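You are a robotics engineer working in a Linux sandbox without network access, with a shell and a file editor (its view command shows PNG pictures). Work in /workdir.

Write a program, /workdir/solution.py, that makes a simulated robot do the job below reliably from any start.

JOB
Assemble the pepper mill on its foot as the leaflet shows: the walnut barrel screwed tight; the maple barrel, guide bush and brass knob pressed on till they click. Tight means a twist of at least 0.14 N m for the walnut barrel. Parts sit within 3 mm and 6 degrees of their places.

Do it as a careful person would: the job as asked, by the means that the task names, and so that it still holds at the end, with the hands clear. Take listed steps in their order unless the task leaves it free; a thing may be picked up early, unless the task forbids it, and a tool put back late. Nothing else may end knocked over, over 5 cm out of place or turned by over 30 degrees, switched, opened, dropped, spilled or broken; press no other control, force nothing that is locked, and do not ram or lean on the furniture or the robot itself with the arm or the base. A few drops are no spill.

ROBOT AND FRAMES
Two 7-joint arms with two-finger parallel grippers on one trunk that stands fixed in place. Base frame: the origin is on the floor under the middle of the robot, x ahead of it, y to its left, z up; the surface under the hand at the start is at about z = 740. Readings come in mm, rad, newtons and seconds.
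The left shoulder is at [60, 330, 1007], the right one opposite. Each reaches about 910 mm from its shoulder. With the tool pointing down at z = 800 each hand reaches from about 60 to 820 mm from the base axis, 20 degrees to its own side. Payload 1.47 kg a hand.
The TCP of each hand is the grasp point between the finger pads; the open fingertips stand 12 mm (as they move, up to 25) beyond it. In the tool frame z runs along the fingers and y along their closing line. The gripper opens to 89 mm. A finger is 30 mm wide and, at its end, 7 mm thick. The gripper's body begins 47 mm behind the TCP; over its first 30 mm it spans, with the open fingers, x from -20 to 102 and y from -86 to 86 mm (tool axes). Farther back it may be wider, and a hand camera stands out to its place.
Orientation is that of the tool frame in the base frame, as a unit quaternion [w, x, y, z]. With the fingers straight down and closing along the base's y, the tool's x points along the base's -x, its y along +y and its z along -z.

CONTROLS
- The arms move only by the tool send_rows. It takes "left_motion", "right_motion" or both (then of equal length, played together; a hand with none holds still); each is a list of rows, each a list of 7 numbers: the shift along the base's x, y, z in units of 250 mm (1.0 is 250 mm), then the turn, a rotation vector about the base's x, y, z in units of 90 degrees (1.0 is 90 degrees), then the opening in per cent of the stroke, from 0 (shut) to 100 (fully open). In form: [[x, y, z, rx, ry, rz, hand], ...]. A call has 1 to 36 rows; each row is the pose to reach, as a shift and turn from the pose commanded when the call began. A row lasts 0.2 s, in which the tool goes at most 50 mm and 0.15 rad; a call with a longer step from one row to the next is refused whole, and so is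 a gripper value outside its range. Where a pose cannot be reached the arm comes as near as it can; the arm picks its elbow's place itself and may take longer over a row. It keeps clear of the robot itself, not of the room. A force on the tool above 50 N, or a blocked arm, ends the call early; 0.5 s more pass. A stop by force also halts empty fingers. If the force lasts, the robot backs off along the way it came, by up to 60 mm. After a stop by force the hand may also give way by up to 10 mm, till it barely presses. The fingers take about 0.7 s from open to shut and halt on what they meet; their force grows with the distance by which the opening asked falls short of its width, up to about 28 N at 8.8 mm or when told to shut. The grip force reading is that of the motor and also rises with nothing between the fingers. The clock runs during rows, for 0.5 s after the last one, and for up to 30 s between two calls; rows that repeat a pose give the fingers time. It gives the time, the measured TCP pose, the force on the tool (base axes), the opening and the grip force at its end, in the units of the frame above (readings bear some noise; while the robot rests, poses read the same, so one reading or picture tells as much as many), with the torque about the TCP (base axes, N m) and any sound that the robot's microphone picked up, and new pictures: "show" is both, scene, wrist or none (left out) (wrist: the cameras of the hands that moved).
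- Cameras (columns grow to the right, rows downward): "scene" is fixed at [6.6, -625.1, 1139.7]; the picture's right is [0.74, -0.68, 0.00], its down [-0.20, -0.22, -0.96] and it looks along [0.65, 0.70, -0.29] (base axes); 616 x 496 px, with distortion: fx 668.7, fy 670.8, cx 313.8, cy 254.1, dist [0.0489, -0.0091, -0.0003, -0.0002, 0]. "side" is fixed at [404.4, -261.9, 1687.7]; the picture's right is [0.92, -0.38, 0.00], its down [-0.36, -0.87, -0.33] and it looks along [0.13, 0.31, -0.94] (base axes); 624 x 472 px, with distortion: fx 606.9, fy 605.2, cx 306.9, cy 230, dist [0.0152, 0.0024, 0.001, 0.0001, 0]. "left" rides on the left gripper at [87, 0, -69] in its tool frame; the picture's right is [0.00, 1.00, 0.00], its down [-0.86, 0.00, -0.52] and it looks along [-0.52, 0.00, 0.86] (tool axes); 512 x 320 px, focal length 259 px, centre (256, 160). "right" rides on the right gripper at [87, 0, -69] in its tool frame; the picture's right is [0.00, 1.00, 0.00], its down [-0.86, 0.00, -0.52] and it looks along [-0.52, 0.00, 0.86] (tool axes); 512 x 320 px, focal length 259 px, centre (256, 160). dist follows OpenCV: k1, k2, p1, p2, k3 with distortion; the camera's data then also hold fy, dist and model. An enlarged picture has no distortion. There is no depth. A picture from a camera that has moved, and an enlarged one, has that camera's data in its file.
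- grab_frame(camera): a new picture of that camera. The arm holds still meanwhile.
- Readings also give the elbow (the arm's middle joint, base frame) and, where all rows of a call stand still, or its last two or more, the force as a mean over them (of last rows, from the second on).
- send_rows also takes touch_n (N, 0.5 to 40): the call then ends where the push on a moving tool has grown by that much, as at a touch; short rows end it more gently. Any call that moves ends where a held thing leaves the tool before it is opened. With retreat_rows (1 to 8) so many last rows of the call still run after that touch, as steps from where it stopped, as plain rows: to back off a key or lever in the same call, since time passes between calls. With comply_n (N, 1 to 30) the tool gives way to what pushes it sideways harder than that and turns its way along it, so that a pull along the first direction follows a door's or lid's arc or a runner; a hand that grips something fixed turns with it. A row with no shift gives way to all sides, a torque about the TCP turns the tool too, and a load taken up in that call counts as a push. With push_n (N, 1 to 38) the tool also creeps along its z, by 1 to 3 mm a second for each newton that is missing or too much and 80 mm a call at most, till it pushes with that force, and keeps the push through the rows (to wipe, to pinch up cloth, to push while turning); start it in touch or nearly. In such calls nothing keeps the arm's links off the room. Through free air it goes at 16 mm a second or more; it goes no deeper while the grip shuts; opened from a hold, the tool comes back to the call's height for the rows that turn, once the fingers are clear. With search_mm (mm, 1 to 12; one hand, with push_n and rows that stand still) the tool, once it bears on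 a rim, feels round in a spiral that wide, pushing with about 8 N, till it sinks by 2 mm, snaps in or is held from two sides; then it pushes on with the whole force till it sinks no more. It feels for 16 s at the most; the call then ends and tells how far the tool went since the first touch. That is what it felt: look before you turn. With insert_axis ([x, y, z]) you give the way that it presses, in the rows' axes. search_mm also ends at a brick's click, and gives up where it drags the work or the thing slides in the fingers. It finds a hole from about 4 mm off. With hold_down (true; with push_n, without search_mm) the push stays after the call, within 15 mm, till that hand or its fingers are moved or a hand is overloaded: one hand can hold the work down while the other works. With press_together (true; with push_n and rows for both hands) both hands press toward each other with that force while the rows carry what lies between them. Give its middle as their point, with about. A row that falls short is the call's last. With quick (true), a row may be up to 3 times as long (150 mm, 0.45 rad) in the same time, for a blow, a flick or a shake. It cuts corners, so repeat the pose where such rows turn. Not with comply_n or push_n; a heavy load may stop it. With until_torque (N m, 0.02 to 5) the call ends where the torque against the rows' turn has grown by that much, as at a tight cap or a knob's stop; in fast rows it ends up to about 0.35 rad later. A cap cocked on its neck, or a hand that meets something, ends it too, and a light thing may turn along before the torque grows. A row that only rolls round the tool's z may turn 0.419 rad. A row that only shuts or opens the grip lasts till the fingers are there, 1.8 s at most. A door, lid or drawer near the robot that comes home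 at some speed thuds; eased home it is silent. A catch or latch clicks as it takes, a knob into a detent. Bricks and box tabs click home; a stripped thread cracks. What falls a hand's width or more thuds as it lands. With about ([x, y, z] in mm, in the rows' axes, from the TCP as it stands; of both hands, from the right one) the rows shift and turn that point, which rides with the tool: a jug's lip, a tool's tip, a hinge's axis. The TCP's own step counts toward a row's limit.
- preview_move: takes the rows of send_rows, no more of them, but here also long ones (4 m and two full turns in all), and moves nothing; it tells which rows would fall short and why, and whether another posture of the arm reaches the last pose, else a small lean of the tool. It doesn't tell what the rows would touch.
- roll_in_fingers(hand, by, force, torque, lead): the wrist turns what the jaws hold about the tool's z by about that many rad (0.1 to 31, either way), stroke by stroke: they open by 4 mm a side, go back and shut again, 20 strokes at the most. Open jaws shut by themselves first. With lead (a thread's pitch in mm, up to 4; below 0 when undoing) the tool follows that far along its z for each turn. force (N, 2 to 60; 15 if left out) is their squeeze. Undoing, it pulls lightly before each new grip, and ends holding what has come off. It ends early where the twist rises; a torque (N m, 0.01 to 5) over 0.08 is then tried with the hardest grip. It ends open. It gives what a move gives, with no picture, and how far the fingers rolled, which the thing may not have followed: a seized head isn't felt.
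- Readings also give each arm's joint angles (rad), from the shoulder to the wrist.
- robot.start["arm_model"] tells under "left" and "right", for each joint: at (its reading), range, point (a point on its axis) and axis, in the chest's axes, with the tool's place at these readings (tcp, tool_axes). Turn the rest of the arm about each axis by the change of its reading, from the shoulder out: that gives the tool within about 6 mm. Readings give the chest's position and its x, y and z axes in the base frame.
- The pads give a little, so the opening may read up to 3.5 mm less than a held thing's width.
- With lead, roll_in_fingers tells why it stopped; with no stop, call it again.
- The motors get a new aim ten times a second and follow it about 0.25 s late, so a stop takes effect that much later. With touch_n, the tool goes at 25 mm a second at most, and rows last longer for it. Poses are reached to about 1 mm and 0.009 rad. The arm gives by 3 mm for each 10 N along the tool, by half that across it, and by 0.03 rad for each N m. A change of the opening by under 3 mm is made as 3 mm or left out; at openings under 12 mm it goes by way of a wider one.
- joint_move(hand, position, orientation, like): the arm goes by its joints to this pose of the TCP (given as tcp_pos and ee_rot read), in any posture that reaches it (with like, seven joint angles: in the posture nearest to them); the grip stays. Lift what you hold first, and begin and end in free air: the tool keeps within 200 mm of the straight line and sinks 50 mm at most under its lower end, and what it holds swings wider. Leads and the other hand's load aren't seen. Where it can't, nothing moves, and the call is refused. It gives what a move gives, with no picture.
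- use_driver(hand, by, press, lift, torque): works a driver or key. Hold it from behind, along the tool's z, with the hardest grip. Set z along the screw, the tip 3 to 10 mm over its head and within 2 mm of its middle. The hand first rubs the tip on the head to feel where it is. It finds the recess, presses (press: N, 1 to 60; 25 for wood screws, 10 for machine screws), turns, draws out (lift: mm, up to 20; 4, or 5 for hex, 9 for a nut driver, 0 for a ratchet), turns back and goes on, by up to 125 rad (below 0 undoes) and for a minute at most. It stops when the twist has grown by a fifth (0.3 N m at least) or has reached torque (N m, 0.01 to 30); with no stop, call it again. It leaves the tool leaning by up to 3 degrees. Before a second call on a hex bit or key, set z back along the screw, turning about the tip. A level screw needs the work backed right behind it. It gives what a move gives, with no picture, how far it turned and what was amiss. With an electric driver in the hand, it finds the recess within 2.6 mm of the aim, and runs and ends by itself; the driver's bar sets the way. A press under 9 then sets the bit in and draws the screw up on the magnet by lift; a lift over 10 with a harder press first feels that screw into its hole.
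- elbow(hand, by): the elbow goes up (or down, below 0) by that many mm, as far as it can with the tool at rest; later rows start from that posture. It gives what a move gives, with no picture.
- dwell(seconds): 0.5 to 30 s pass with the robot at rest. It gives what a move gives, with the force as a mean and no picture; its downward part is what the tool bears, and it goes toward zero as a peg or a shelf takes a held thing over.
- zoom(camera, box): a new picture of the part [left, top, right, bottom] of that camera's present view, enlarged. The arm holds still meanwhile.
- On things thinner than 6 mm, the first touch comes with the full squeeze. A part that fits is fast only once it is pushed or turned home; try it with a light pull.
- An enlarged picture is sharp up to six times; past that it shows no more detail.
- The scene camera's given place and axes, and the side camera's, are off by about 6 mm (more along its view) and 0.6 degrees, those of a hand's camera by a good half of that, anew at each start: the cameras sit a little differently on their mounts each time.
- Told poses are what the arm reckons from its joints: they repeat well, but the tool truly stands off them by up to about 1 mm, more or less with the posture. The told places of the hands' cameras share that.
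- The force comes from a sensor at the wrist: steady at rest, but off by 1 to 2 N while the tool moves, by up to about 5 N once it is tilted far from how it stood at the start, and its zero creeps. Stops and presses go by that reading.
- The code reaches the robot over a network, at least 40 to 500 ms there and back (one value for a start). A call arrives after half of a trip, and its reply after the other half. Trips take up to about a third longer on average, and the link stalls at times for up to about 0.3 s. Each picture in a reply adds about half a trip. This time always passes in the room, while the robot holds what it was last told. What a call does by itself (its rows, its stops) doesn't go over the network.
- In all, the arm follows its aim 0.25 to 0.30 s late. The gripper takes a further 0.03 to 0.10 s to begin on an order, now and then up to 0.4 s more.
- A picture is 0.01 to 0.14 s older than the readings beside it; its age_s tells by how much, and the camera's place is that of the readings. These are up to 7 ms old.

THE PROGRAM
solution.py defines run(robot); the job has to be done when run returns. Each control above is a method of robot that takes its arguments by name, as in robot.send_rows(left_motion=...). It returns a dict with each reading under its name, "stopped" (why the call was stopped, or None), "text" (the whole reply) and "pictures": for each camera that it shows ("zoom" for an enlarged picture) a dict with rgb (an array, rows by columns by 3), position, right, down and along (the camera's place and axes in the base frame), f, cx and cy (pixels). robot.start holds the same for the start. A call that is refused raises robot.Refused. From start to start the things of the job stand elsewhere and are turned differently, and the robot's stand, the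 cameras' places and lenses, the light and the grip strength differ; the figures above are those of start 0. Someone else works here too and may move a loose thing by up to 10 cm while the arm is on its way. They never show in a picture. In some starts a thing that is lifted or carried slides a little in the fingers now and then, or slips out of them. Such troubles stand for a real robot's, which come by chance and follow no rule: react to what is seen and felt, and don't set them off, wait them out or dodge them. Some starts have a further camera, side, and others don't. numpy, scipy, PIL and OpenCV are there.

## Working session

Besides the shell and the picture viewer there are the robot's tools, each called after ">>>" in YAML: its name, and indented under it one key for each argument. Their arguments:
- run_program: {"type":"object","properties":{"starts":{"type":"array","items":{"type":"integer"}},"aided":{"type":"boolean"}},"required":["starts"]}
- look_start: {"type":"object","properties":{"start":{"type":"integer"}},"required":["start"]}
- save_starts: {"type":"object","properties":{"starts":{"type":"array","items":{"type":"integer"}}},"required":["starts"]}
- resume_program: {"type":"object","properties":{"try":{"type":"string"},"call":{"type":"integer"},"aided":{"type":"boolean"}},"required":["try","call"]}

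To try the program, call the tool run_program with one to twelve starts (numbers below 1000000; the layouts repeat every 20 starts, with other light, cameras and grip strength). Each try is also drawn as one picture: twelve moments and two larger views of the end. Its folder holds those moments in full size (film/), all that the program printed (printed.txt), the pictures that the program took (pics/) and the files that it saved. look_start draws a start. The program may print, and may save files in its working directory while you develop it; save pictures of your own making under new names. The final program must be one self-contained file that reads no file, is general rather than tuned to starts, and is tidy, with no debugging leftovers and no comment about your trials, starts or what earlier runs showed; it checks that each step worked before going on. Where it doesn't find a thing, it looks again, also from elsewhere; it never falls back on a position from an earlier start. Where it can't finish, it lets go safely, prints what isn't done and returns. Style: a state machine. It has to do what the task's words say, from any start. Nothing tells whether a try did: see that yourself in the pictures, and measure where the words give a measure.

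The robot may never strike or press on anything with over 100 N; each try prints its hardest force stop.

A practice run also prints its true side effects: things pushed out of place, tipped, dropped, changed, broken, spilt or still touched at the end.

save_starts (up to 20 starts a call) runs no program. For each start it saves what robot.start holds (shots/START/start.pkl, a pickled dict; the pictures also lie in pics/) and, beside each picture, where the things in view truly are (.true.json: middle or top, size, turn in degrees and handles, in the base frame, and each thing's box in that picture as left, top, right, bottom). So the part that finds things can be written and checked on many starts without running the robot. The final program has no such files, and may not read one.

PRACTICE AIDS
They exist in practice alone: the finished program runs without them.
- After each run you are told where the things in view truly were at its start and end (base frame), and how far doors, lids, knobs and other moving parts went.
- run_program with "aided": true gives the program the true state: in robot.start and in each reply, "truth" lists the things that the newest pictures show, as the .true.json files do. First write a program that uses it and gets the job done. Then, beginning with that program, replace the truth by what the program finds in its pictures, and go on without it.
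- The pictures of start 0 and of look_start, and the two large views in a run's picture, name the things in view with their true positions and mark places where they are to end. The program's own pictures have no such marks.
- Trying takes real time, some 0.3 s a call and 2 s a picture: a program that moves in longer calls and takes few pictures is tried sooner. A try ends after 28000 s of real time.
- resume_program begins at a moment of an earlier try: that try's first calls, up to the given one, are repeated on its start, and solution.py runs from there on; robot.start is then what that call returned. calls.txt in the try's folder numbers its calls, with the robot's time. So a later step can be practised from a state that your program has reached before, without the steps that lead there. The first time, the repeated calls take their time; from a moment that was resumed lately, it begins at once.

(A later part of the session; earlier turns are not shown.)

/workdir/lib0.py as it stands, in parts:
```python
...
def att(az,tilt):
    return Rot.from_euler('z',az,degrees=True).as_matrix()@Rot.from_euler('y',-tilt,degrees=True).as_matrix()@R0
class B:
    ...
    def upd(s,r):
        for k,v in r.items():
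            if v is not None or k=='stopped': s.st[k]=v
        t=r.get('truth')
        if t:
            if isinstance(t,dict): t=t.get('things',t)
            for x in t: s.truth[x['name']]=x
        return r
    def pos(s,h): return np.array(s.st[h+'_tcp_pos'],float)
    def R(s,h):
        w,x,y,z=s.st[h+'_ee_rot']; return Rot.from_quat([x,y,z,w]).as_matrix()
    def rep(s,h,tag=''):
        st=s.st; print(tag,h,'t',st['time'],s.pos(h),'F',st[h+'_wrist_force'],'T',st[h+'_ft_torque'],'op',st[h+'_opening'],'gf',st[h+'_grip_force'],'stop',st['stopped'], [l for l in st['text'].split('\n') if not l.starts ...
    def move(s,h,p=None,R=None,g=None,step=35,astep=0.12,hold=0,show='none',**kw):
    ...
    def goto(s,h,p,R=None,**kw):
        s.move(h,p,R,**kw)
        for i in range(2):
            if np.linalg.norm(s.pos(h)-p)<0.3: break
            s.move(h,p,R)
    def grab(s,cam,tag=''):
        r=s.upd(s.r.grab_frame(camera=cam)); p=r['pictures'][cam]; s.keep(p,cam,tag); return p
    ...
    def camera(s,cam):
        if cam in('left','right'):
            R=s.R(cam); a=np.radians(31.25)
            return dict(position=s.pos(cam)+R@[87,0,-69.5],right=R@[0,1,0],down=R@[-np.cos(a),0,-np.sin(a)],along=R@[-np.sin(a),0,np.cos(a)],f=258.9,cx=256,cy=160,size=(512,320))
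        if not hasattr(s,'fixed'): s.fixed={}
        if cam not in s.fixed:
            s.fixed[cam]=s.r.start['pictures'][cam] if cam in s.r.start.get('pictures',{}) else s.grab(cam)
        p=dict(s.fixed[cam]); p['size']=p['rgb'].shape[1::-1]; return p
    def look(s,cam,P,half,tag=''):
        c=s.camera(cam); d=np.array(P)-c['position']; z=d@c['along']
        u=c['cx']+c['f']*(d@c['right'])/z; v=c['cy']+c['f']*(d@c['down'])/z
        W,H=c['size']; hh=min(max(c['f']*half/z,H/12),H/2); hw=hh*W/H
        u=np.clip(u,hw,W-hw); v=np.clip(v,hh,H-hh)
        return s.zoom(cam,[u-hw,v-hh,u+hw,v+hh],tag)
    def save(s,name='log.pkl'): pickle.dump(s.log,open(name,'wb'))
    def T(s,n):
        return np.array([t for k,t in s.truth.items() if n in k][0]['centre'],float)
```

View /workdir/tmp/a.png

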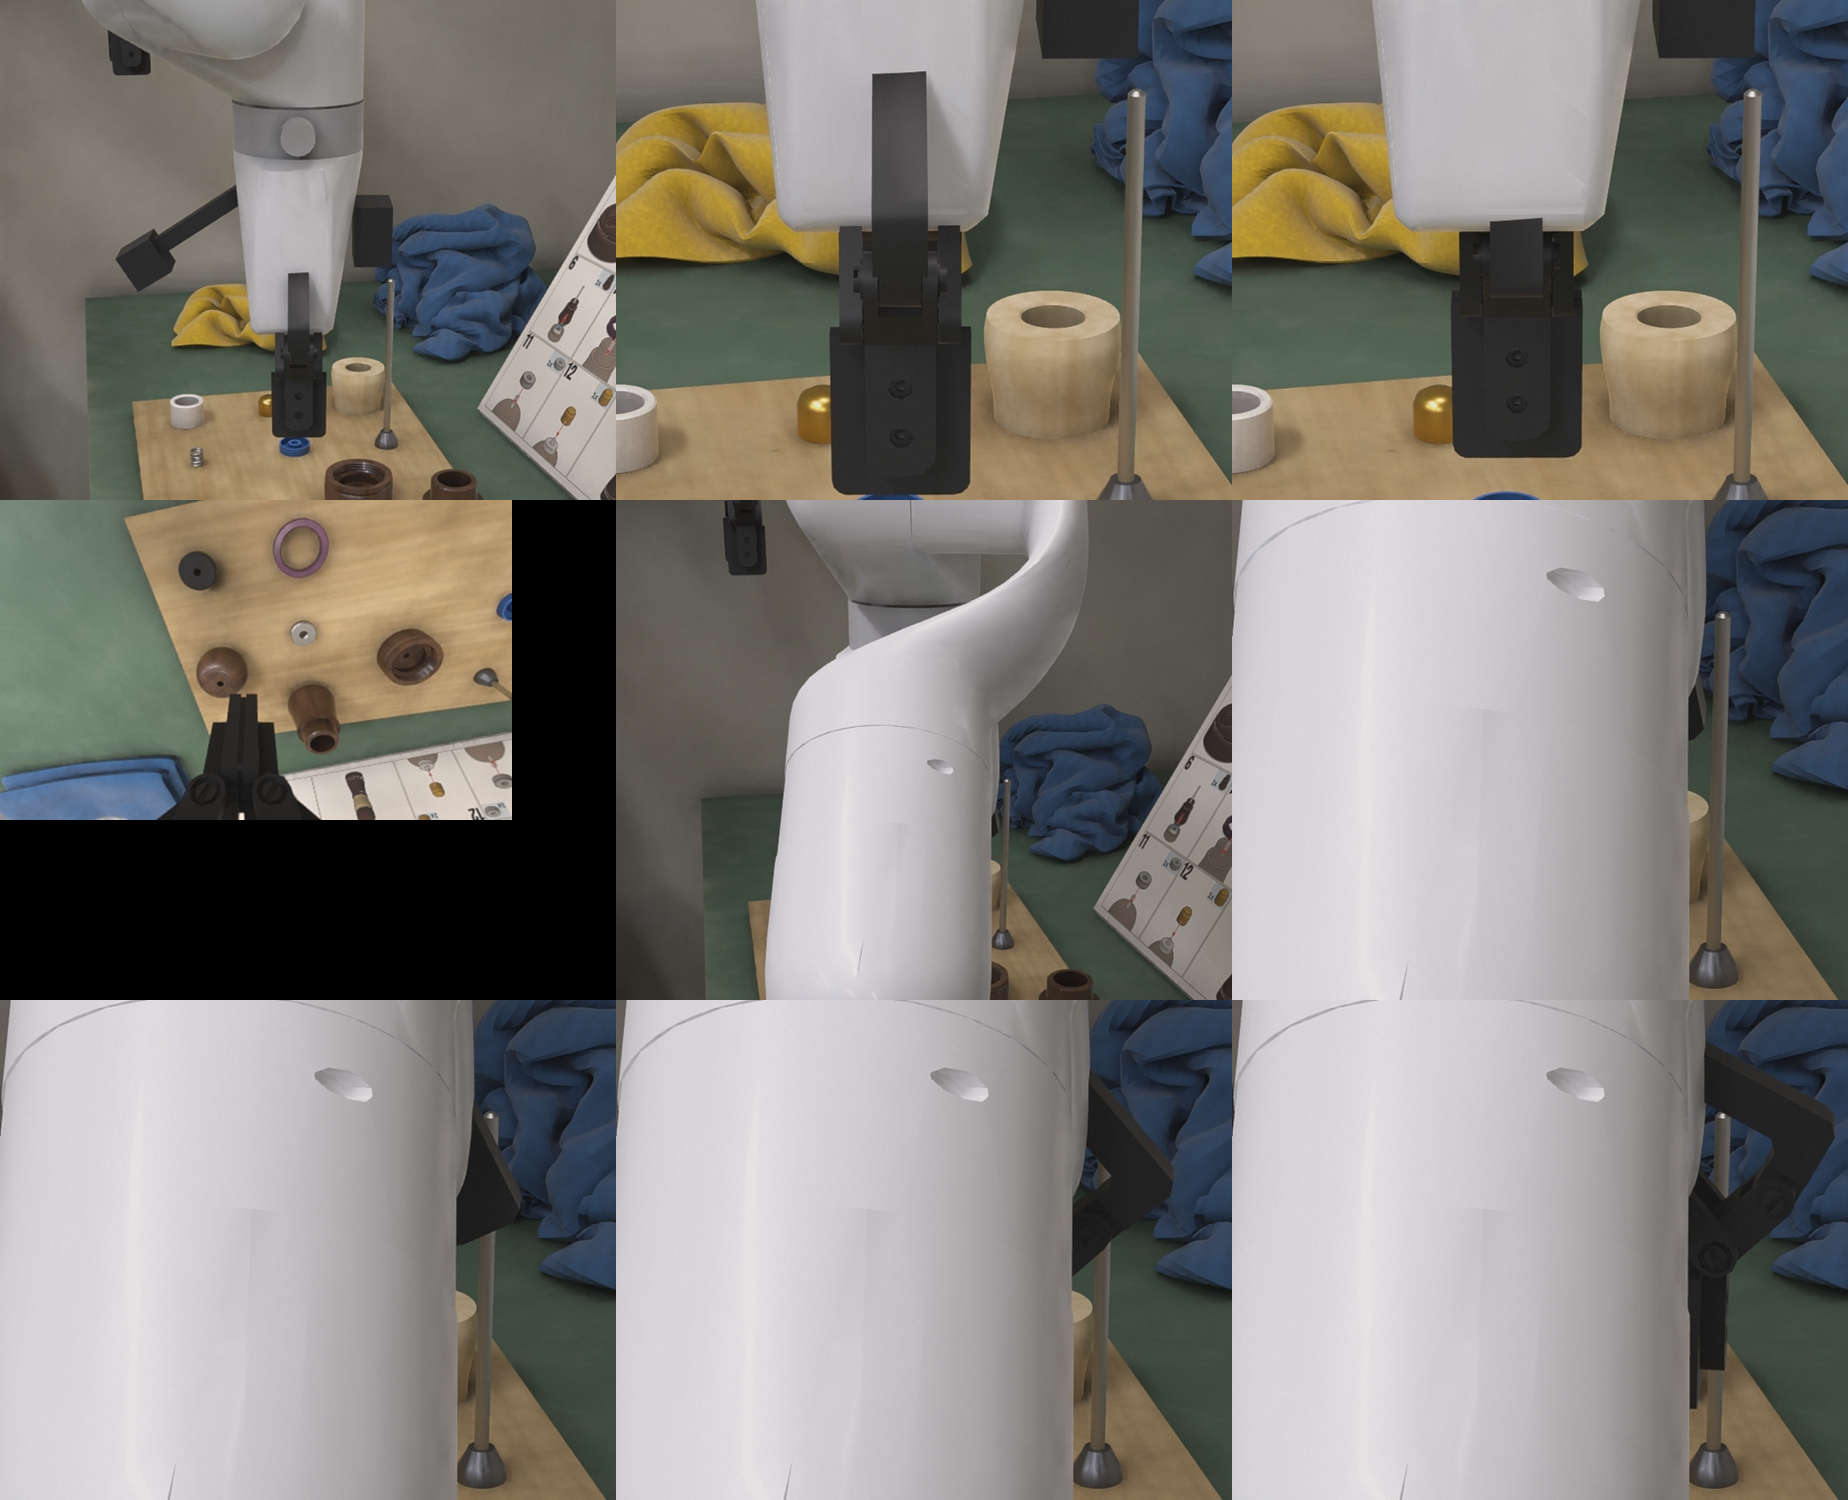

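```bash
cd /workdir; cat > dev.py <<'EOF'
import numpy as np, pickle, cv2
from scipy.spatial.transform import Rotation as Rot
np.set_printoptions(precision=2, suppress=True, linewidth=200)
def load(run): return pickle.load(open(f'runs/{run}/log.pkl','rb'))
def proj(c,P):
    d=np.asarray(P,float)-c['position']; z=d@c['along']
    return np.stack([c['cx']+c['f']*(d@c['right'])/z, c['cy']+c['f']*(d@c['down'])/z],-1)
def pose(p,h):
    w,x,y,z=p['state'][h+'_ee_rot']; return np.array(p['state'][h+'_tcp_pos']),Rot.from_quat([x,y,z,w]).as_matrix()
def rect(p,O,U,V,ur,vr,s=4,grid=10):
    us=np.arange(ur[0],ur[1],1/s); vs=np.arange(vr[1],vr[0],-1/s)
    P=O+us[None,:,None]*U+vs[:,None,None]*V
    uv=proj(p,P).astype(np.float32)
    im=cv2.remap(p['rgb'],uv[...,0],uv[...,1],cv2.INTER_LINEAR)
    im=(255*(im/255.)**0.7).astype(np.uint8)
    if grid:
        for u in range(int(np.ceil(ur[0]/grid))*grid,int(ur[1]),grid):
            x=int((u-ur[0])*s); im[::3,x]=(255,0,0) if u==0 else (255,255,0); cv2.putText(im,str(u),(x,10),0,0.33,(0,255,255),1)
        for v in range(int(np.ceil(vr[0]/grid))*grid,int(vr[1]),grid):
            y=min(int((vr[1]-v)*s),im.shape[0]-1); im[y,::3]=(255,0,0) if v==0 else (255,255,0); cv2.putText(im,str(v),(0,y),0,0.33,(0,255,255),1)
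    return im
def sheet(ims,out,cols=3):
    w=max(i.shape[1] for i in ims); h=max(i.shape[0] for i in ims); rows=-(-len(ims)//cols)
    M=np.zeros((h*rows,w*cols,3),np.uint8)
    for k,i in enumerate(ims): M[(k//cols)*h:(k//cols)*h+i.shape[0],(k%cols)*w:(k%cols)*w+i.shape[1]]=i
    cv2.imwrite(out,M[...,::-1])
EOF
python3 - <<'EOF'
from dev import *
L=load('004_start1')
p=L[0]; t,R=pose(p,'right')
sheet([rect(p,t,-R[:,0],-R[:,2],(-130,90),(-40,200),4,10)],'tmp/a.png',1)
sheet([(255*(q['rgb'][:,70:-70]/255.)**0.7).astype(np.uint8) for q in L[9:] if q['tag']!='grinder shaft'][:12],'tmp/b.png',4)
print([q['tag'] for q in L])
EOF
```

```text
['side_open', 'side_open', 'side_shut', 'shut', 'front_shut', 'front_0', 'front_30', 'front_60', 'front_100', 'mill foot', 'grinder shaft', 'coil spring', 'ring burr', 'blue spring seat', 'purple band', 'domed mill head', 'steel collar', 'walnut barrel', 'maple barrel', 'guide bush', 'brass knob', 'tip', 'cone']
```

View /workdir/tmp/a.png

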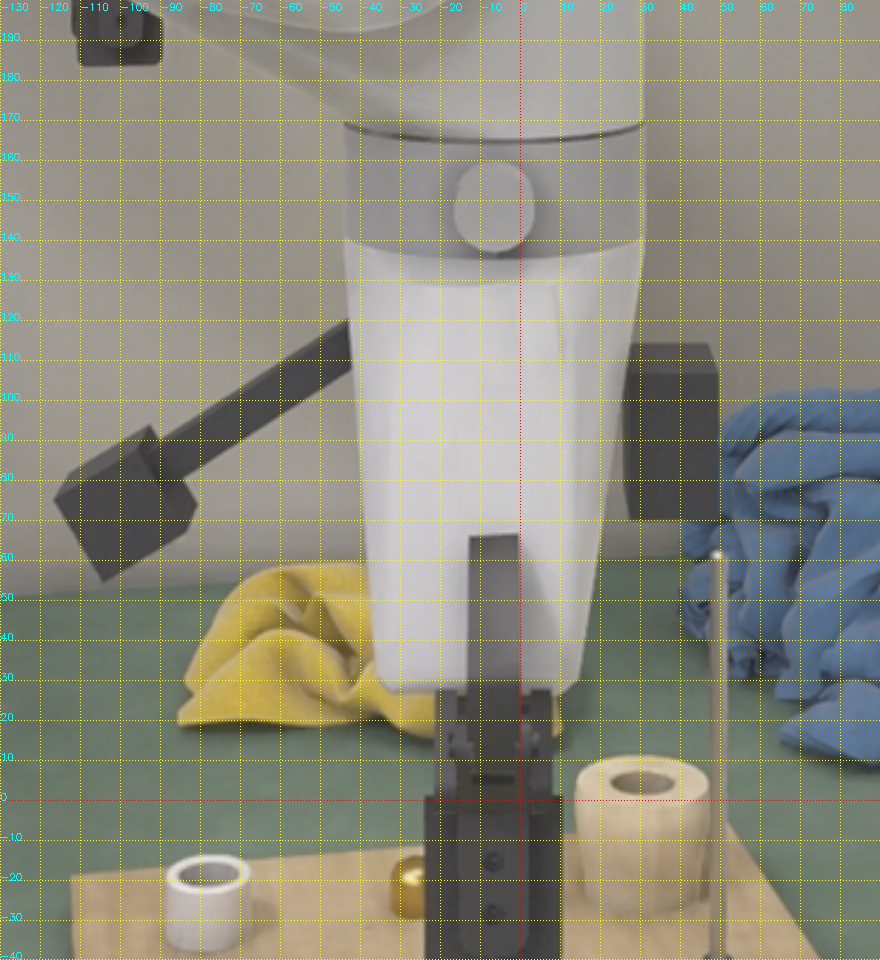

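View /workdir/tmp/b.png

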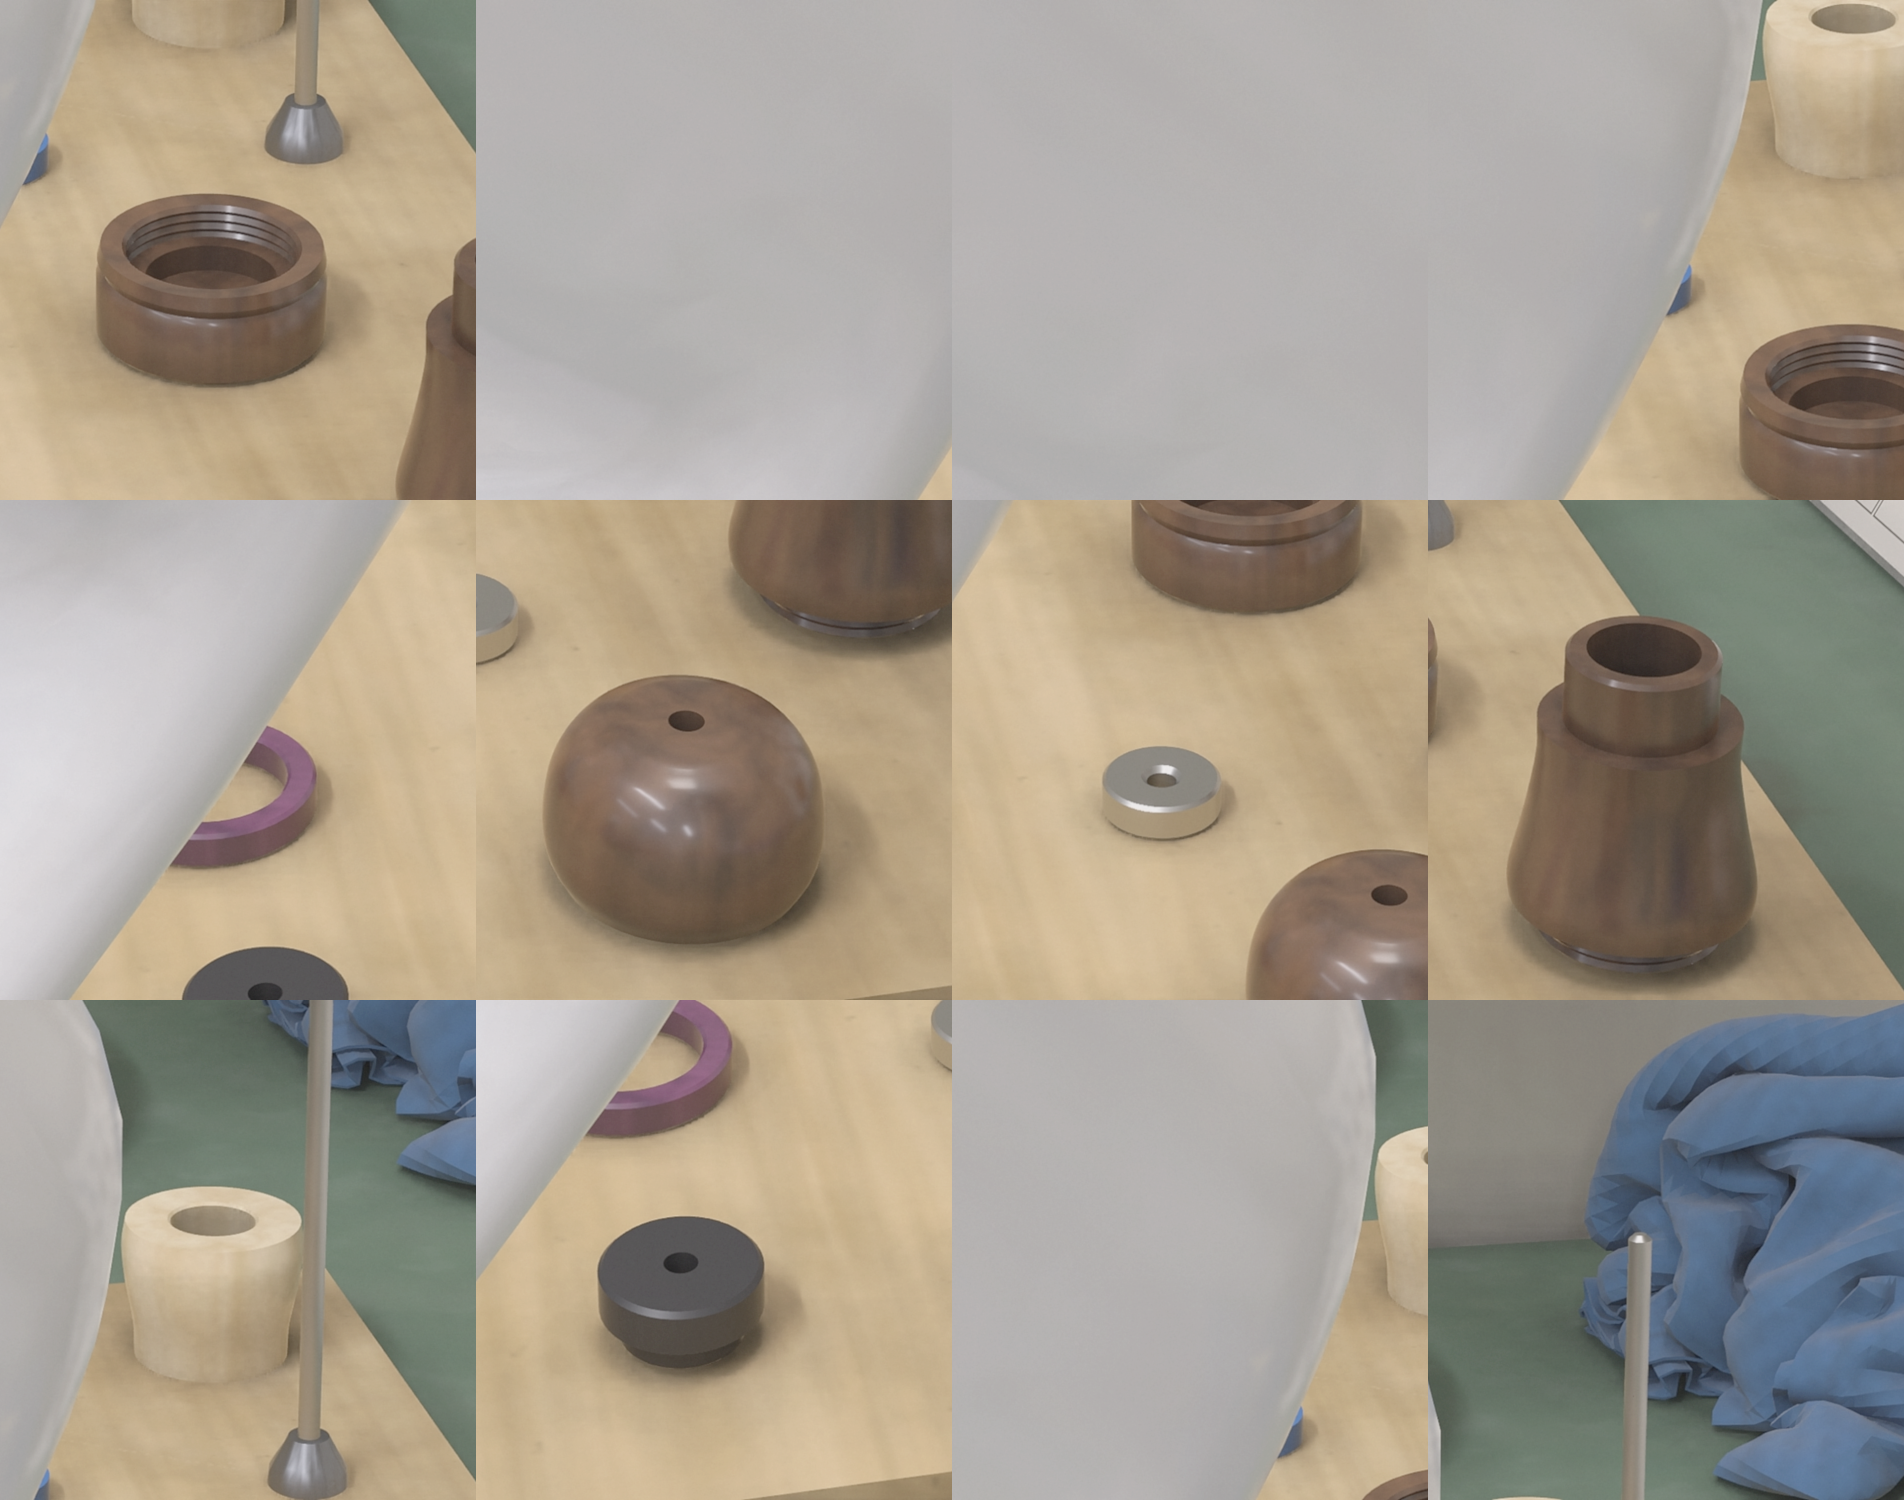

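```bash
cd /workdir; cat > kin0.py <<'EOF'
class Kin:
    def __init__(s,start,h):
        m=start['arm_model'][h]; s.h=h
        s.q0=np.array(m['at']); s.lim=np.array(m['range']); C=np.array(start['chest axes']).T; o=np.array(start['chest position'])
        s.pt=np.array(m['point'])@C.T+o; s.ax=np.array(m['axis'])@C.T; s.ax/=np.linalg.norm(s.ax,axis=1)[:,None]
        s.tcp=C@m['tcp']+o; s.Rt=C@np.array(m['tool_axes']).T
    def fk(s,q):
        R=np.eye(3); t=np.zeros(3); P=[];A=[]
        Rs=Rot.from_rotvec(s.ax*(q-s.q0)[:,None]).as_matrix()
        for i in range(7):
            P.append(R@s.pt[i]+t); A.append(R@s.ax[i])
            t=t+R@(s.pt[i]-Rs[i]@s.pt[i]); R=R@Rs[i]
        return R@s.tcp+t,R@s.Rt,np.array(P),np.array(A)
    def ik(s,p,R,q,it=60,up=0.0):
        q=np.array(q,float)
        for k in range(it):
            t,Rq,P,A=s.fk(q)
            e=np.r_[(p-t)/300,Rot.from_matrix(R@Rq.T).as_rotvec()]
            J=np.vstack([np.cross(A,t-P).T/300,A.T])
            Ji=J.T@np.linalg.inv(J@J.T+1e-3*np.eye(6))
            dq=Ji@e
            if up and k<it-15:
                g=np.r_[np.cross(A[:3],P[3]-P[:3])[:,2]/300,np.zeros(4)]
                dq+=up*(g-Ji@(J@g))
            dq*=min(1,0.3/max(np.abs(dq).max(),1e-9)); q+=dq
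            if np.linalg.norm(e)<1e-4 and not up: break
        return q,np.linalg.norm(e)
EOF
python3 - <<'EOF'
exec(open('lib0.py').read()); exec(open('kin0.py').read())
st=pickle.load(open('shots/1/start.pkl','rb'))
for h,sg in(('right',1),('left',-1)):
    K=Kin(st,h)
    for P in ([510,105*sg,800],[510,-45*sg,800],[680,5*sg,800],[680,5*sg,980],[610,105*sg,980]):
        print(h,P)
        for az in (-60,-30,0,20,40,60,90,120):
            q=K.q0.copy(); t,R,_,_=K.fk(q)
            q,e=K.ik(np.array(P,float),att(0,35),q,up=0.3)
            for a in np.linspace(0,az,6): q,e=K.ik(np.array(P,float),att(a*sg,35),q,up=0.3,it=40)
            print('   az',az*sg,q,'err %.3f'%e,'elbow',K.fk(q)[2][3])
    if h=='right': break
EOF
```

```text
right [510, 105, 800]
   az -60 [ 0.99  0.95 -0.05  1.15 -0.52  1.35 -0.94] err 0.000 elbow [ 209.42 -106.64 1134.66]
   az -30 [ 0.97  0.71 -0.04  1.61 -0.76  0.91 -1.17] err 0.000 elbow [ 191.22 -140.19 1194.86]
   az 0 [ 0.89  0.58 -0.05  1.87 -1.05  0.49 -1.39] err 0.000 elbow [ 190.47 -173.88 1224.14]
   az 20 [ 0.79  0.55 -0.06  1.95 -1.22  0.21 -1.58] err 0.000 elbow [ 200.81 -190.86 1229.15]
   az 40 [ 0.67  0.57 -0.03  1.98 -1.18 -0.05 -2.  ] err 0.000 elbow [ 219.38 -205.21 1225.07]
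   az 60 [ 0.21  0.64  0.45  2.05 -0.7  -0.05 -2.97] err 0.000 elbow [ 263.73 -262.84 1213.11]
   az 90 [ 0.04  0.72  0.71  1.94  0.26  0.29 -4.41] err 0.000 elbow [ 281.28 -287.35 1201.16]
   az 120 [ 0.35  0.74  0.31  1.6   0.54  0.86 -5.02] err 0.000 elbow [ 275.45 -234.69 1188.61]
right [510, -45, 800]
   az -60 [ 0.81  0.56 -0.04  1.83 -0.68  1.04 -0.88] err 0.000 elbow [ 198.96 -186.8  1227.74]
   az -30 [ 0.76  0.41 -0.04  2.11 -1.01  0.68 -1.07] err 0.000 elbow [ 180.41 -218.64 1255.32]
   az 0 [ 0.62  0.34 -0.04  2.24 -1.46  0.31 -1.19] err 0.000 elbow [ 180.65 -247.35 1266.18]
   az 20 [ 0.44  0.36  0.02  2.19 -1.9   0.07 -1.15] err 0.000 elbow [ 197.55 -263.75 1262.43]
   az 40 [ 0.11  0.46  0.32  2.05 -2.45 -0.09 -1.02] err 0.000 elbow [ 230.91 -295.58 1248.11]
   az 60 [-0.13  0.61  0.53  1.91 -2.64 -0.28 -1.26] err 0.000 elbow [ 266.26 -331.26 1221.38]
   az 90 [ 0.07  0.79  0.23  1.58 -2.49 -0.75 -1.83] err 0.000 elbow [ 302.53 -301.44 1176.8 ]
   az 120 [ 0.25  1.1   0.06  1.02 -2.57 -1.24 -2.06] err 0.000 elbow [ 335.06 -256.59 1092.92]
right [680, 5, 800]
   az -60 [ 0.72  1.21 -0.1   0.72 -0.52  1.35 -1.27] err 0.000 elbow [ 283.12 -141.11 1061.64]
   az -30 [ 0.67  0.87 -0.06  1.37 -0.75  0.79 -1.47] err 0.000 elbow [ 264.08 -173.6  1156.58]
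   az 0 [ 0.57  0.75 -0.07  1.63 -0.85  0.33 -1.85] err 0.000 elbow [ 262.54 -203.98 1184.72]
   az 20 [ 0.46  0.74 -0.01  1.72 -0.64  0.09 -2.42] err 0.000 elbow [ 272.08 -225.38 1187.45]
   az 40 [ 0.2   0.77  0.3   1.75 -0.21  0.06 -3.28] err 0.000 elbow [ 292.31 -268.23 1182.19]
   az 60 [ 0.09  0.81  0.45  1.66  0.29  0.25 -4.13] err 0.000 elbow [ 301.71 -286.41 1174.76]
   az 90 [ 0.21  0.9   0.22  1.34  0.58  0.79 -4.77] err 0.000 elbow [ 312.74 -264.78 1149.56]
   az 120 [ 0.24  1.34  0.27  0.5   0.34  1.45 -4.98] err 0.000 elbow [ 344.87 -247.   1026.11]
right [680, 5, 980]
   az -60 [ 0.75  1.23 -0.52  0.22 -0.12  1.75 -1.56] err 0.052 elbow [ 289.97 -149.22 1060.65]
   az -30 [ 0.7   0.65 -0.07  1.24 -0.59  1.07 -1.73] err 0.000 elbow [ 230.09 -191.84 1208.24]
   az 0 [ 0.6   0.47 -0.05  1.58 -0.51  0.62 -2.24] err 0.000 elbow [ 209.64 -230.92 1244.34]
   az 20 [ 0.48  0.43  0.03  1.68 -0.24  0.43 -2.8 ] err 0.000 elbow [ 209.99 -250.64 1251.43]
   az 40 [ 0.32  0.44  0.19  1.68  0.13  0.44 -3.48] err 0.000 elbow [ 219.3  -267.49 1250.42]
   az 60 [ 0.23  0.49  0.24  1.56  0.41  0.63 -4.05] err 0.000 elbow [ 234.99 -275.63 1241.4 ]
   az 90 [ 0.22  0.69  0.18  1.19  0.52  1.11 -4.56] err 0.000 elbow [ 277.93 -271.51 1200.84]
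   az 120 [ 0.15  1.13  0.6   0.47  0.06  1.66 -4.77] err 0.084 elbow [ 334.78 -257.08 1094.21]
right [610, 105, 980]
   az -60 [ 0.95  1.21 -0.62  0.28 -0.    1.81 -1.44] err 0.128 elbow [ 252.78 -112.17 1069.1 ]
   az -30 [ 0.89  0.74 -0.07  1.08 -0.58  1.24 -1.61] err 0.000 elbow [ 211.64 -148.9  1187.92]
   az 0 [ 0.8   0.5  -0.05  1.51 -0.58  0.75 -2.02] err 0.000 elbow [ 191.18 -197.81 1239.09]
   az 20 [ 0.7   0.43  0.    1.66 -0.42  0.51 -2.48] err 0.000 elbow [ 190.2  -220.3  1251.07]
   az 40 [ 0.54  0.42  0.14  1.71 -0.08  0.4  -3.13] err 0.000 elbow [ 198.82 -238.07 1253.63]
   az 60 [ 0.4   0.45  0.27  1.65  0.27  0.51 -3.78] err 0.000 elbow [ 213.53 -249.4  1248.8 ]
   az 90 [ 0.37  0.59  0.23  1.37  0.49  0.92 -4.42] err 0.000 elbow [ 246.86 -244.78 1222.25]
   az 120 [ 0.38  0.99  0.24  0.65  0.41  1.52 -4.74] err 0.000 elbow [ 307.95 -215.91 1125.12]
```

```bash
cd /workdir; cat >> lib0.py <<'EOF'
def tipz(w): return 55*np.cos(np.arcsin((w/2-8.9)/55))-30
def pct(w): return float(np.clip(w/0.888,0,100))
def tr(b,*names):
    b.grab('scene')
    for n in names:
        t=[t for k,t in b.truth.items() if n in k][0]; print('   TRUTH',t['name'],t['centre'],'yaw',t['yaw'],'tilt',t['tilt'],t.get('foot_top_z'),t['size'], {k:v for k,v in t.items() if k not in('name','centre','yaw','tilt','foot_top_z','size')})
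def joints(b,h): print('   q',b.st[h+'_joint angles'],'elbow',b.st[h+'_elbow'])
EOF
cat > e2.py <<'EOF'
def run(robot):
    b=B(robot); b.camera('scene')
    F=np.array([560,5,754.]); S=np.array([610,100,754.])
    h='right'; R=att(-12,35); g=np.array([8,0,tipz(57)-5])
    P=F+[0,0,12]-R@g
    b.goto(h,P+[0,0,110],R); b.rep(h); joints(b,h)
    b.grab(h,'foot110'); b.look(h,F+[0,0,15],40,'foot110')
    b.goto(h,P+[0,0,50],R); b.look(h,F+[0,0,15],40,'foot50')
    b.goto(h,P,R,step=15); b.rep(h); b.grab(h,'foot0'); b.look(h,F+[0,0,15],40,'foot0')
    b.move(h,g=0,hold=3); b.rep(h,'shut'); b.look('scene',F,70); tr(b,'foot')
    r=b.upd(robot.send_rows(right_motion=[[0,0,0,0,0,-0.01*i,0] for i in range(1,11)],about=[float(v) for v in R@g],until_torque=0.4)); b.rep(h,'twist'); tr(b,'foot','board')
    b.move(h,b.pos(h)+[0,0,6],touch_n=10,step=1); b.rep(h,'lift'); tr(b,'foot','board')
    b.move(h,P,R,step=2); b.rep(h,'back')
    b.move(h,g=100,hold=3); b.move(h,P+[0,0,100]); b.move(h,[400,-250,1000]); tr(b,'foot')
    h='left'; R=att(20,35); g=np.array([-3,0,12.])
    P=S+[0,0,50]-R@g
    b.goto(h,P+[-60,-20,100],R,g=pct(40)); b.rep(h); joints(b,h); b.grab(h,'shaft')
    b.goto(h,P+[-50,-18,0],R); b.grab(h,'shaft'); b.look(h,S+[0,0,10],20,'cone')
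    b.goto(h,P,R,step=15); b.grab(h,'shaft')
    b.move(h,g=0,hold=3); b.rep(h,'shut'); b.look('scene',S+[0,0,80],110); tr(b,'shaft')
    b.move(h,P+[0,0,45],step=8); b.rep(h,'lift'); b.grab(h,'held'); b.look(h,S+[0,0,50],20,'cone'); b.look('scene',S+[0,0,50],20); tr(b,'shaft')
    b.save()
EOF
cat lib0.py e2.py > solution.py
```

```text
(no output)
```

>>> run_program:
  starts: [1]
  aided: true

```text
start 1: the program ran to its end; ended at 43 s after 47 calls; force stops 0; side effects: mill shaft is still touched; picture: runs/005_start1/film.png
truly, at the start (base frame, mm): mill foot middle [560.0, 5.0, 766.0], turned -90.0 degrees; grinder shaft middle [610.0, 100.0, 830.0], turned -90.0 degrees; coil spring middle [435.0, 95.0, 761.0], turned -90.0 degrees; ring burr middle [435.0, 185.0, 765.0], turned -90.0 degrees; blue spring seat middle [525.0, 105.0, 758.0], turned -90.0 degrees; purple band middle [435.0, -95.0, 758.0], turned -90.0 degrees; domed mill head middle [540.0, -190.0, 771.0], turned -90.0 degrees; steel collar middle [515.0, -100.0, 758.0], turned -90.0 degrees; walnut barrel middle [605.0, -100.0, 788.0], turned -90.0 degrees; maple barrel middle [605.0, 190.0, 775.0], turned -90.0 degrees; guide bush middle [435.0, -185.0, 762.0], turned -90.0 degrees; brass knob middle [515.0, 190.0, 763.0], turned -90.0 degrees; assembly board middle [520.0, 5.0, 747.0], turned -90.0 degrees; yellow cloth middle [545.0, 460.0, 762.0], its own corners [[488.0, 520.0, 741.0], [439.0, 419.0, 744.0], [624.0, 459.0, 741.0], [588.0, 572.0, 741.0]], 24% lying open; leaflet middle [844.0, -21.0, 873.0], turned -84.0 degrees
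truly, at the end (base frame, mm): mill foot middle [559.0, 5.0, 766.0], turned -90.0 degrees; grinder shaft middle [610.0, 99.0, 876.0], turned -90.0 degrees; coil spring middle [435.0, 95.0, 761.0], turned -90.0 degrees; ring burr middle [435.0, 185.0, 765.0], turned -90.0 degrees; blue spring seat middle [462.0, 146.0, 758.0], turned -93.0 degrees; purple band middle [435.0, -95.0, 758.0], turned -90.0 degrees; domed mill head middle [540.0, -190.0, 771.0], turned -90.0 degrees; steel collar middle [515.0, -100.0, 758.0], turned -90.0 degrees; walnut barrel middle [605.0, -100.0, 788.0], turned -90.0 degrees; maple barrel middle [605.0, 190.0, 775.0], turned -90.0 degrees; guide bush middle [435.0, -185.0, 762.0], turned -90.0 degrees; brass knob middle [515.0, 190.0, 763.0], turned -90.0 degrees; assembly board middle [520.0, 5.0, 747.0], turned -90.0 degrees; leaflet middle [844.0, -21.0, 873.0], turned -84.0 degrees; yellow cloth middle [545.0, 460.0, 762.0], its own corners [[488.0, 520.0, 741.0], [439.0, 419.0, 744.0], [624.0, 459.0, 741.0], [588.0, 572.0, 741.0]], 24% lying open; blue t-shirt middle [802.0, 457.0, 784.0], its own corners (two of the hem, then the upper outer ends) [[708.0, 449.0, 743.0], [812.0, 476.0, 742.0], [721.0, 328.0, 752.0], [733.0, 517.0, 741.0]], the middle of its top edge [912.0, 425.0, 745.0], 12% lying open
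ight t 3.7 [556.9   6.2 893.9] F [-0.1, -0.1, -0.7] T [0.02, -0.08, 0.01] op 88.8 gf 0.1 stop None ["right joints allow a turn about the tool's z of: [5.934, -1.571]"]
   q [0.86, 0.33, -0.173, 1.981, -0.803, 0.599, -1.597] elbow [161.0, -226.9, 1266.9]
 right t 10.8 [556.9   5.7 784.2] F [-0.1, -0.2, -0.6] T [0.01, -0.06, 0.01] op 88.8 gf 0.1 stop None ["right joints allow a turn about the tool's z of: [5.934, -1.745]"]
shut right t 13.2 [557.4   6.  783.7] F [-0.1, -0.2, -0.8] T [0.0, -0.07, 0.02] op 55.9 gf 27.9 stop None ["right joints allow a turn about the tool's z of: [5.934, -1.745]"]
   TRUTH mill foot [560.0, 6.0, 766.0] yaw -90.0 tilt 0 [754.0, 778.0] [57.0, 57.0, 24.0] {}
twist right t 16.3 [557.6   6.7 783.6] F [-0.1, -0.1, -0.4] T [-0.02, -0.08, 0.01] op 55.9 gf 28.5 stop None ["right joints allow a turn about the tool's z of: [5.585, -1.92]"]
   TRUTH mill foot [560.0, 6.0, 766.0] yaw -99.0 tilt 0 [754.0, 778.0] [57.0, 57.0, 24.0] {}
   TRUTH assembly board [520.0, 5.0, 747.0] yaw -90.0 tilt 0 [740.0, 754.0] [480.0, 270.0, 14.0] {}
lift right t 18.4 [557.9   6.3 790. ] F [0.0, -0.3, -0.9] T [0.02, -0.05, 0.02] op 55.9 gf 28.2 stop None ["right joints allow a turn about the tool's z of: [5.585, -1.92]"]
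   TRUTH mill foot [561.0, 6.0, 772.0] yaw -99.0 tilt 0 [760.0, 784.0] [57.0, 57.0, 24.0] {}
   TRUTH assembly board [520.0, 5.0, 747.0] yaw -90.0 tilt 0 [740.0, 754.0] [480.0, 270.0, 14.0] {}
back right t 20.1 [556.8   5.3 783.9] F [-0.4, -0.1, -0.5] T [-0.01, -0.12, 0.01] op 55.9 gf 27.8 stop None ["right joints allow a turn about the tool's z of: [5.934, -1.745]"]
   TRUTH mill foot [559.0, 5.0, 766.0] yaw -90.0 tilt 0 [754.0, 778.0] [57.0, 57.0, 24.0] {}
 left t 30.3 [540.8  76.4 912.1] F [-0.9, 0.1, 0.3] T [-0.02, -0.09, -0.03] op 40.5 gf 0.2 stop None ["left joints allow a turn about the tool's z of: [1.396, -5.934]"]
   q [1.141, 0.159, -0.548, 2.183, -0.792, 0.597, -1.567] elbow [122.2, 259.1, 1288.9]
shut left t 39.3 [601.7  96.9 812. ] F [-0.7, 0.3, 0.2] T [-0.02, -0.07, -0.04] op 6.0 gf 27.0 stop None ["left joints allow a turn about the tool's z of: [1.571, -5.934]"]
   TRUTH grinder shaft [610.0, 99.0, 831.0] yaw -90.0 tilt 0 [747.0, 914.0] [22.0, 22.0, 167.0] {}
lift left t 41.7 [601.1  96.5 856.8] F [-0.4, 0.2, 0.0] T [-0.03, -0.03, -0.03] op 6.0 gf 27.3 stop None ["left joints allow a turn about the tool's z of: [1.571, -5.934]"]
   TRUTH grinder shaft [610.0, 99.0, 876.0] yaw -90.0 tilt 0 [792.0, 959.0] [22.0, 22.0, 167.0] {}
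```

```bash
cd /workdir; python3 - <<'EOF'
from dev import *
L=load('005_start1')
print([(i,q['cam'],q['tag'],q['rgb'].shape) for i,q in enumerate(L)])
ims=[q['rgb'] for q in L if q['cam']!='scene']
sheet(ims,'tmp/a.png',3)
for q in L: print(q['cam'],q['tag'],q['truth']['blue spring seat']['centre'],end='; ')
EOF
```

```text
[(0, 'right', 'foot110', (320, 512, 3)), (1, 'right', 'foot110', (320, 512, 3)), (2, 'right', 'foot50', (320, 512, 3)), (3, 'right', 'foot0', (320, 512, 3)), (4, 'right', 'foot0', (320, 512, 3)), (5, 'scene', '', (500, 616, 3)), (6, 'scene', '', (496, 616, 3)), (7, 'scene', '', (496, 616, 3)), (8, 'scene', '', (496, 616, 3)), (9, 'scene', '', (496, 616, 3)), (10, 'left', 'shaft', (320, 512, 3)), (11, 'left', 'shaft', (320, 512, 3)), (12, 'left', 'cone', (320, 512, 3)), (13, 'left', 'shaft', (320, 512, 3)), (14, 'scene', '', (500, 616, 3)), (15, 'scene', '', (496, 616, 3)), (16, 'left', 'held', (320, 512, 3)), (17, 'left', 'cone', (320, 512, 3)), (18, 'scene', '', (500, 616, 3)), (19, 'scene', '', (496, 616, 3))]
right foot110 [525.0, 105.0, 758.0]; right foot110 [525.0, 105.0, 758.0]; right foot50 [525.0, 105.0, 758.0]; right foot0 [525.0, 105.0, 758.0]; right foot0 [525.0, 105.0, 758.0]; scene  [525.0, 105.0, 758.0]; scene  [525.0, 105.0, 758.0]; scene  [525.0, 105.0, 758.0]; scene  [525.0, 105.0, 758.0]; scene  [525.0, 105.0, 758.0]; left shaft [525.0, 105.0, 758.0]; left shaft [462.0, 146.0, 758.0]; left cone [462.0, 146.0, 758.0]; left shaft [462.0, 146.0, 758.0]; scene  [462.0, 146.0, 758.0]; scene  [462.0, 146.0, 758.0]; left held [462.0, 146.0, 758.0]; left cone [462.0, 146.0, 758.0]; scene  [462.0, 146.0, 758.0]; scene  [462.0, 146.0, 758.0]; 
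```

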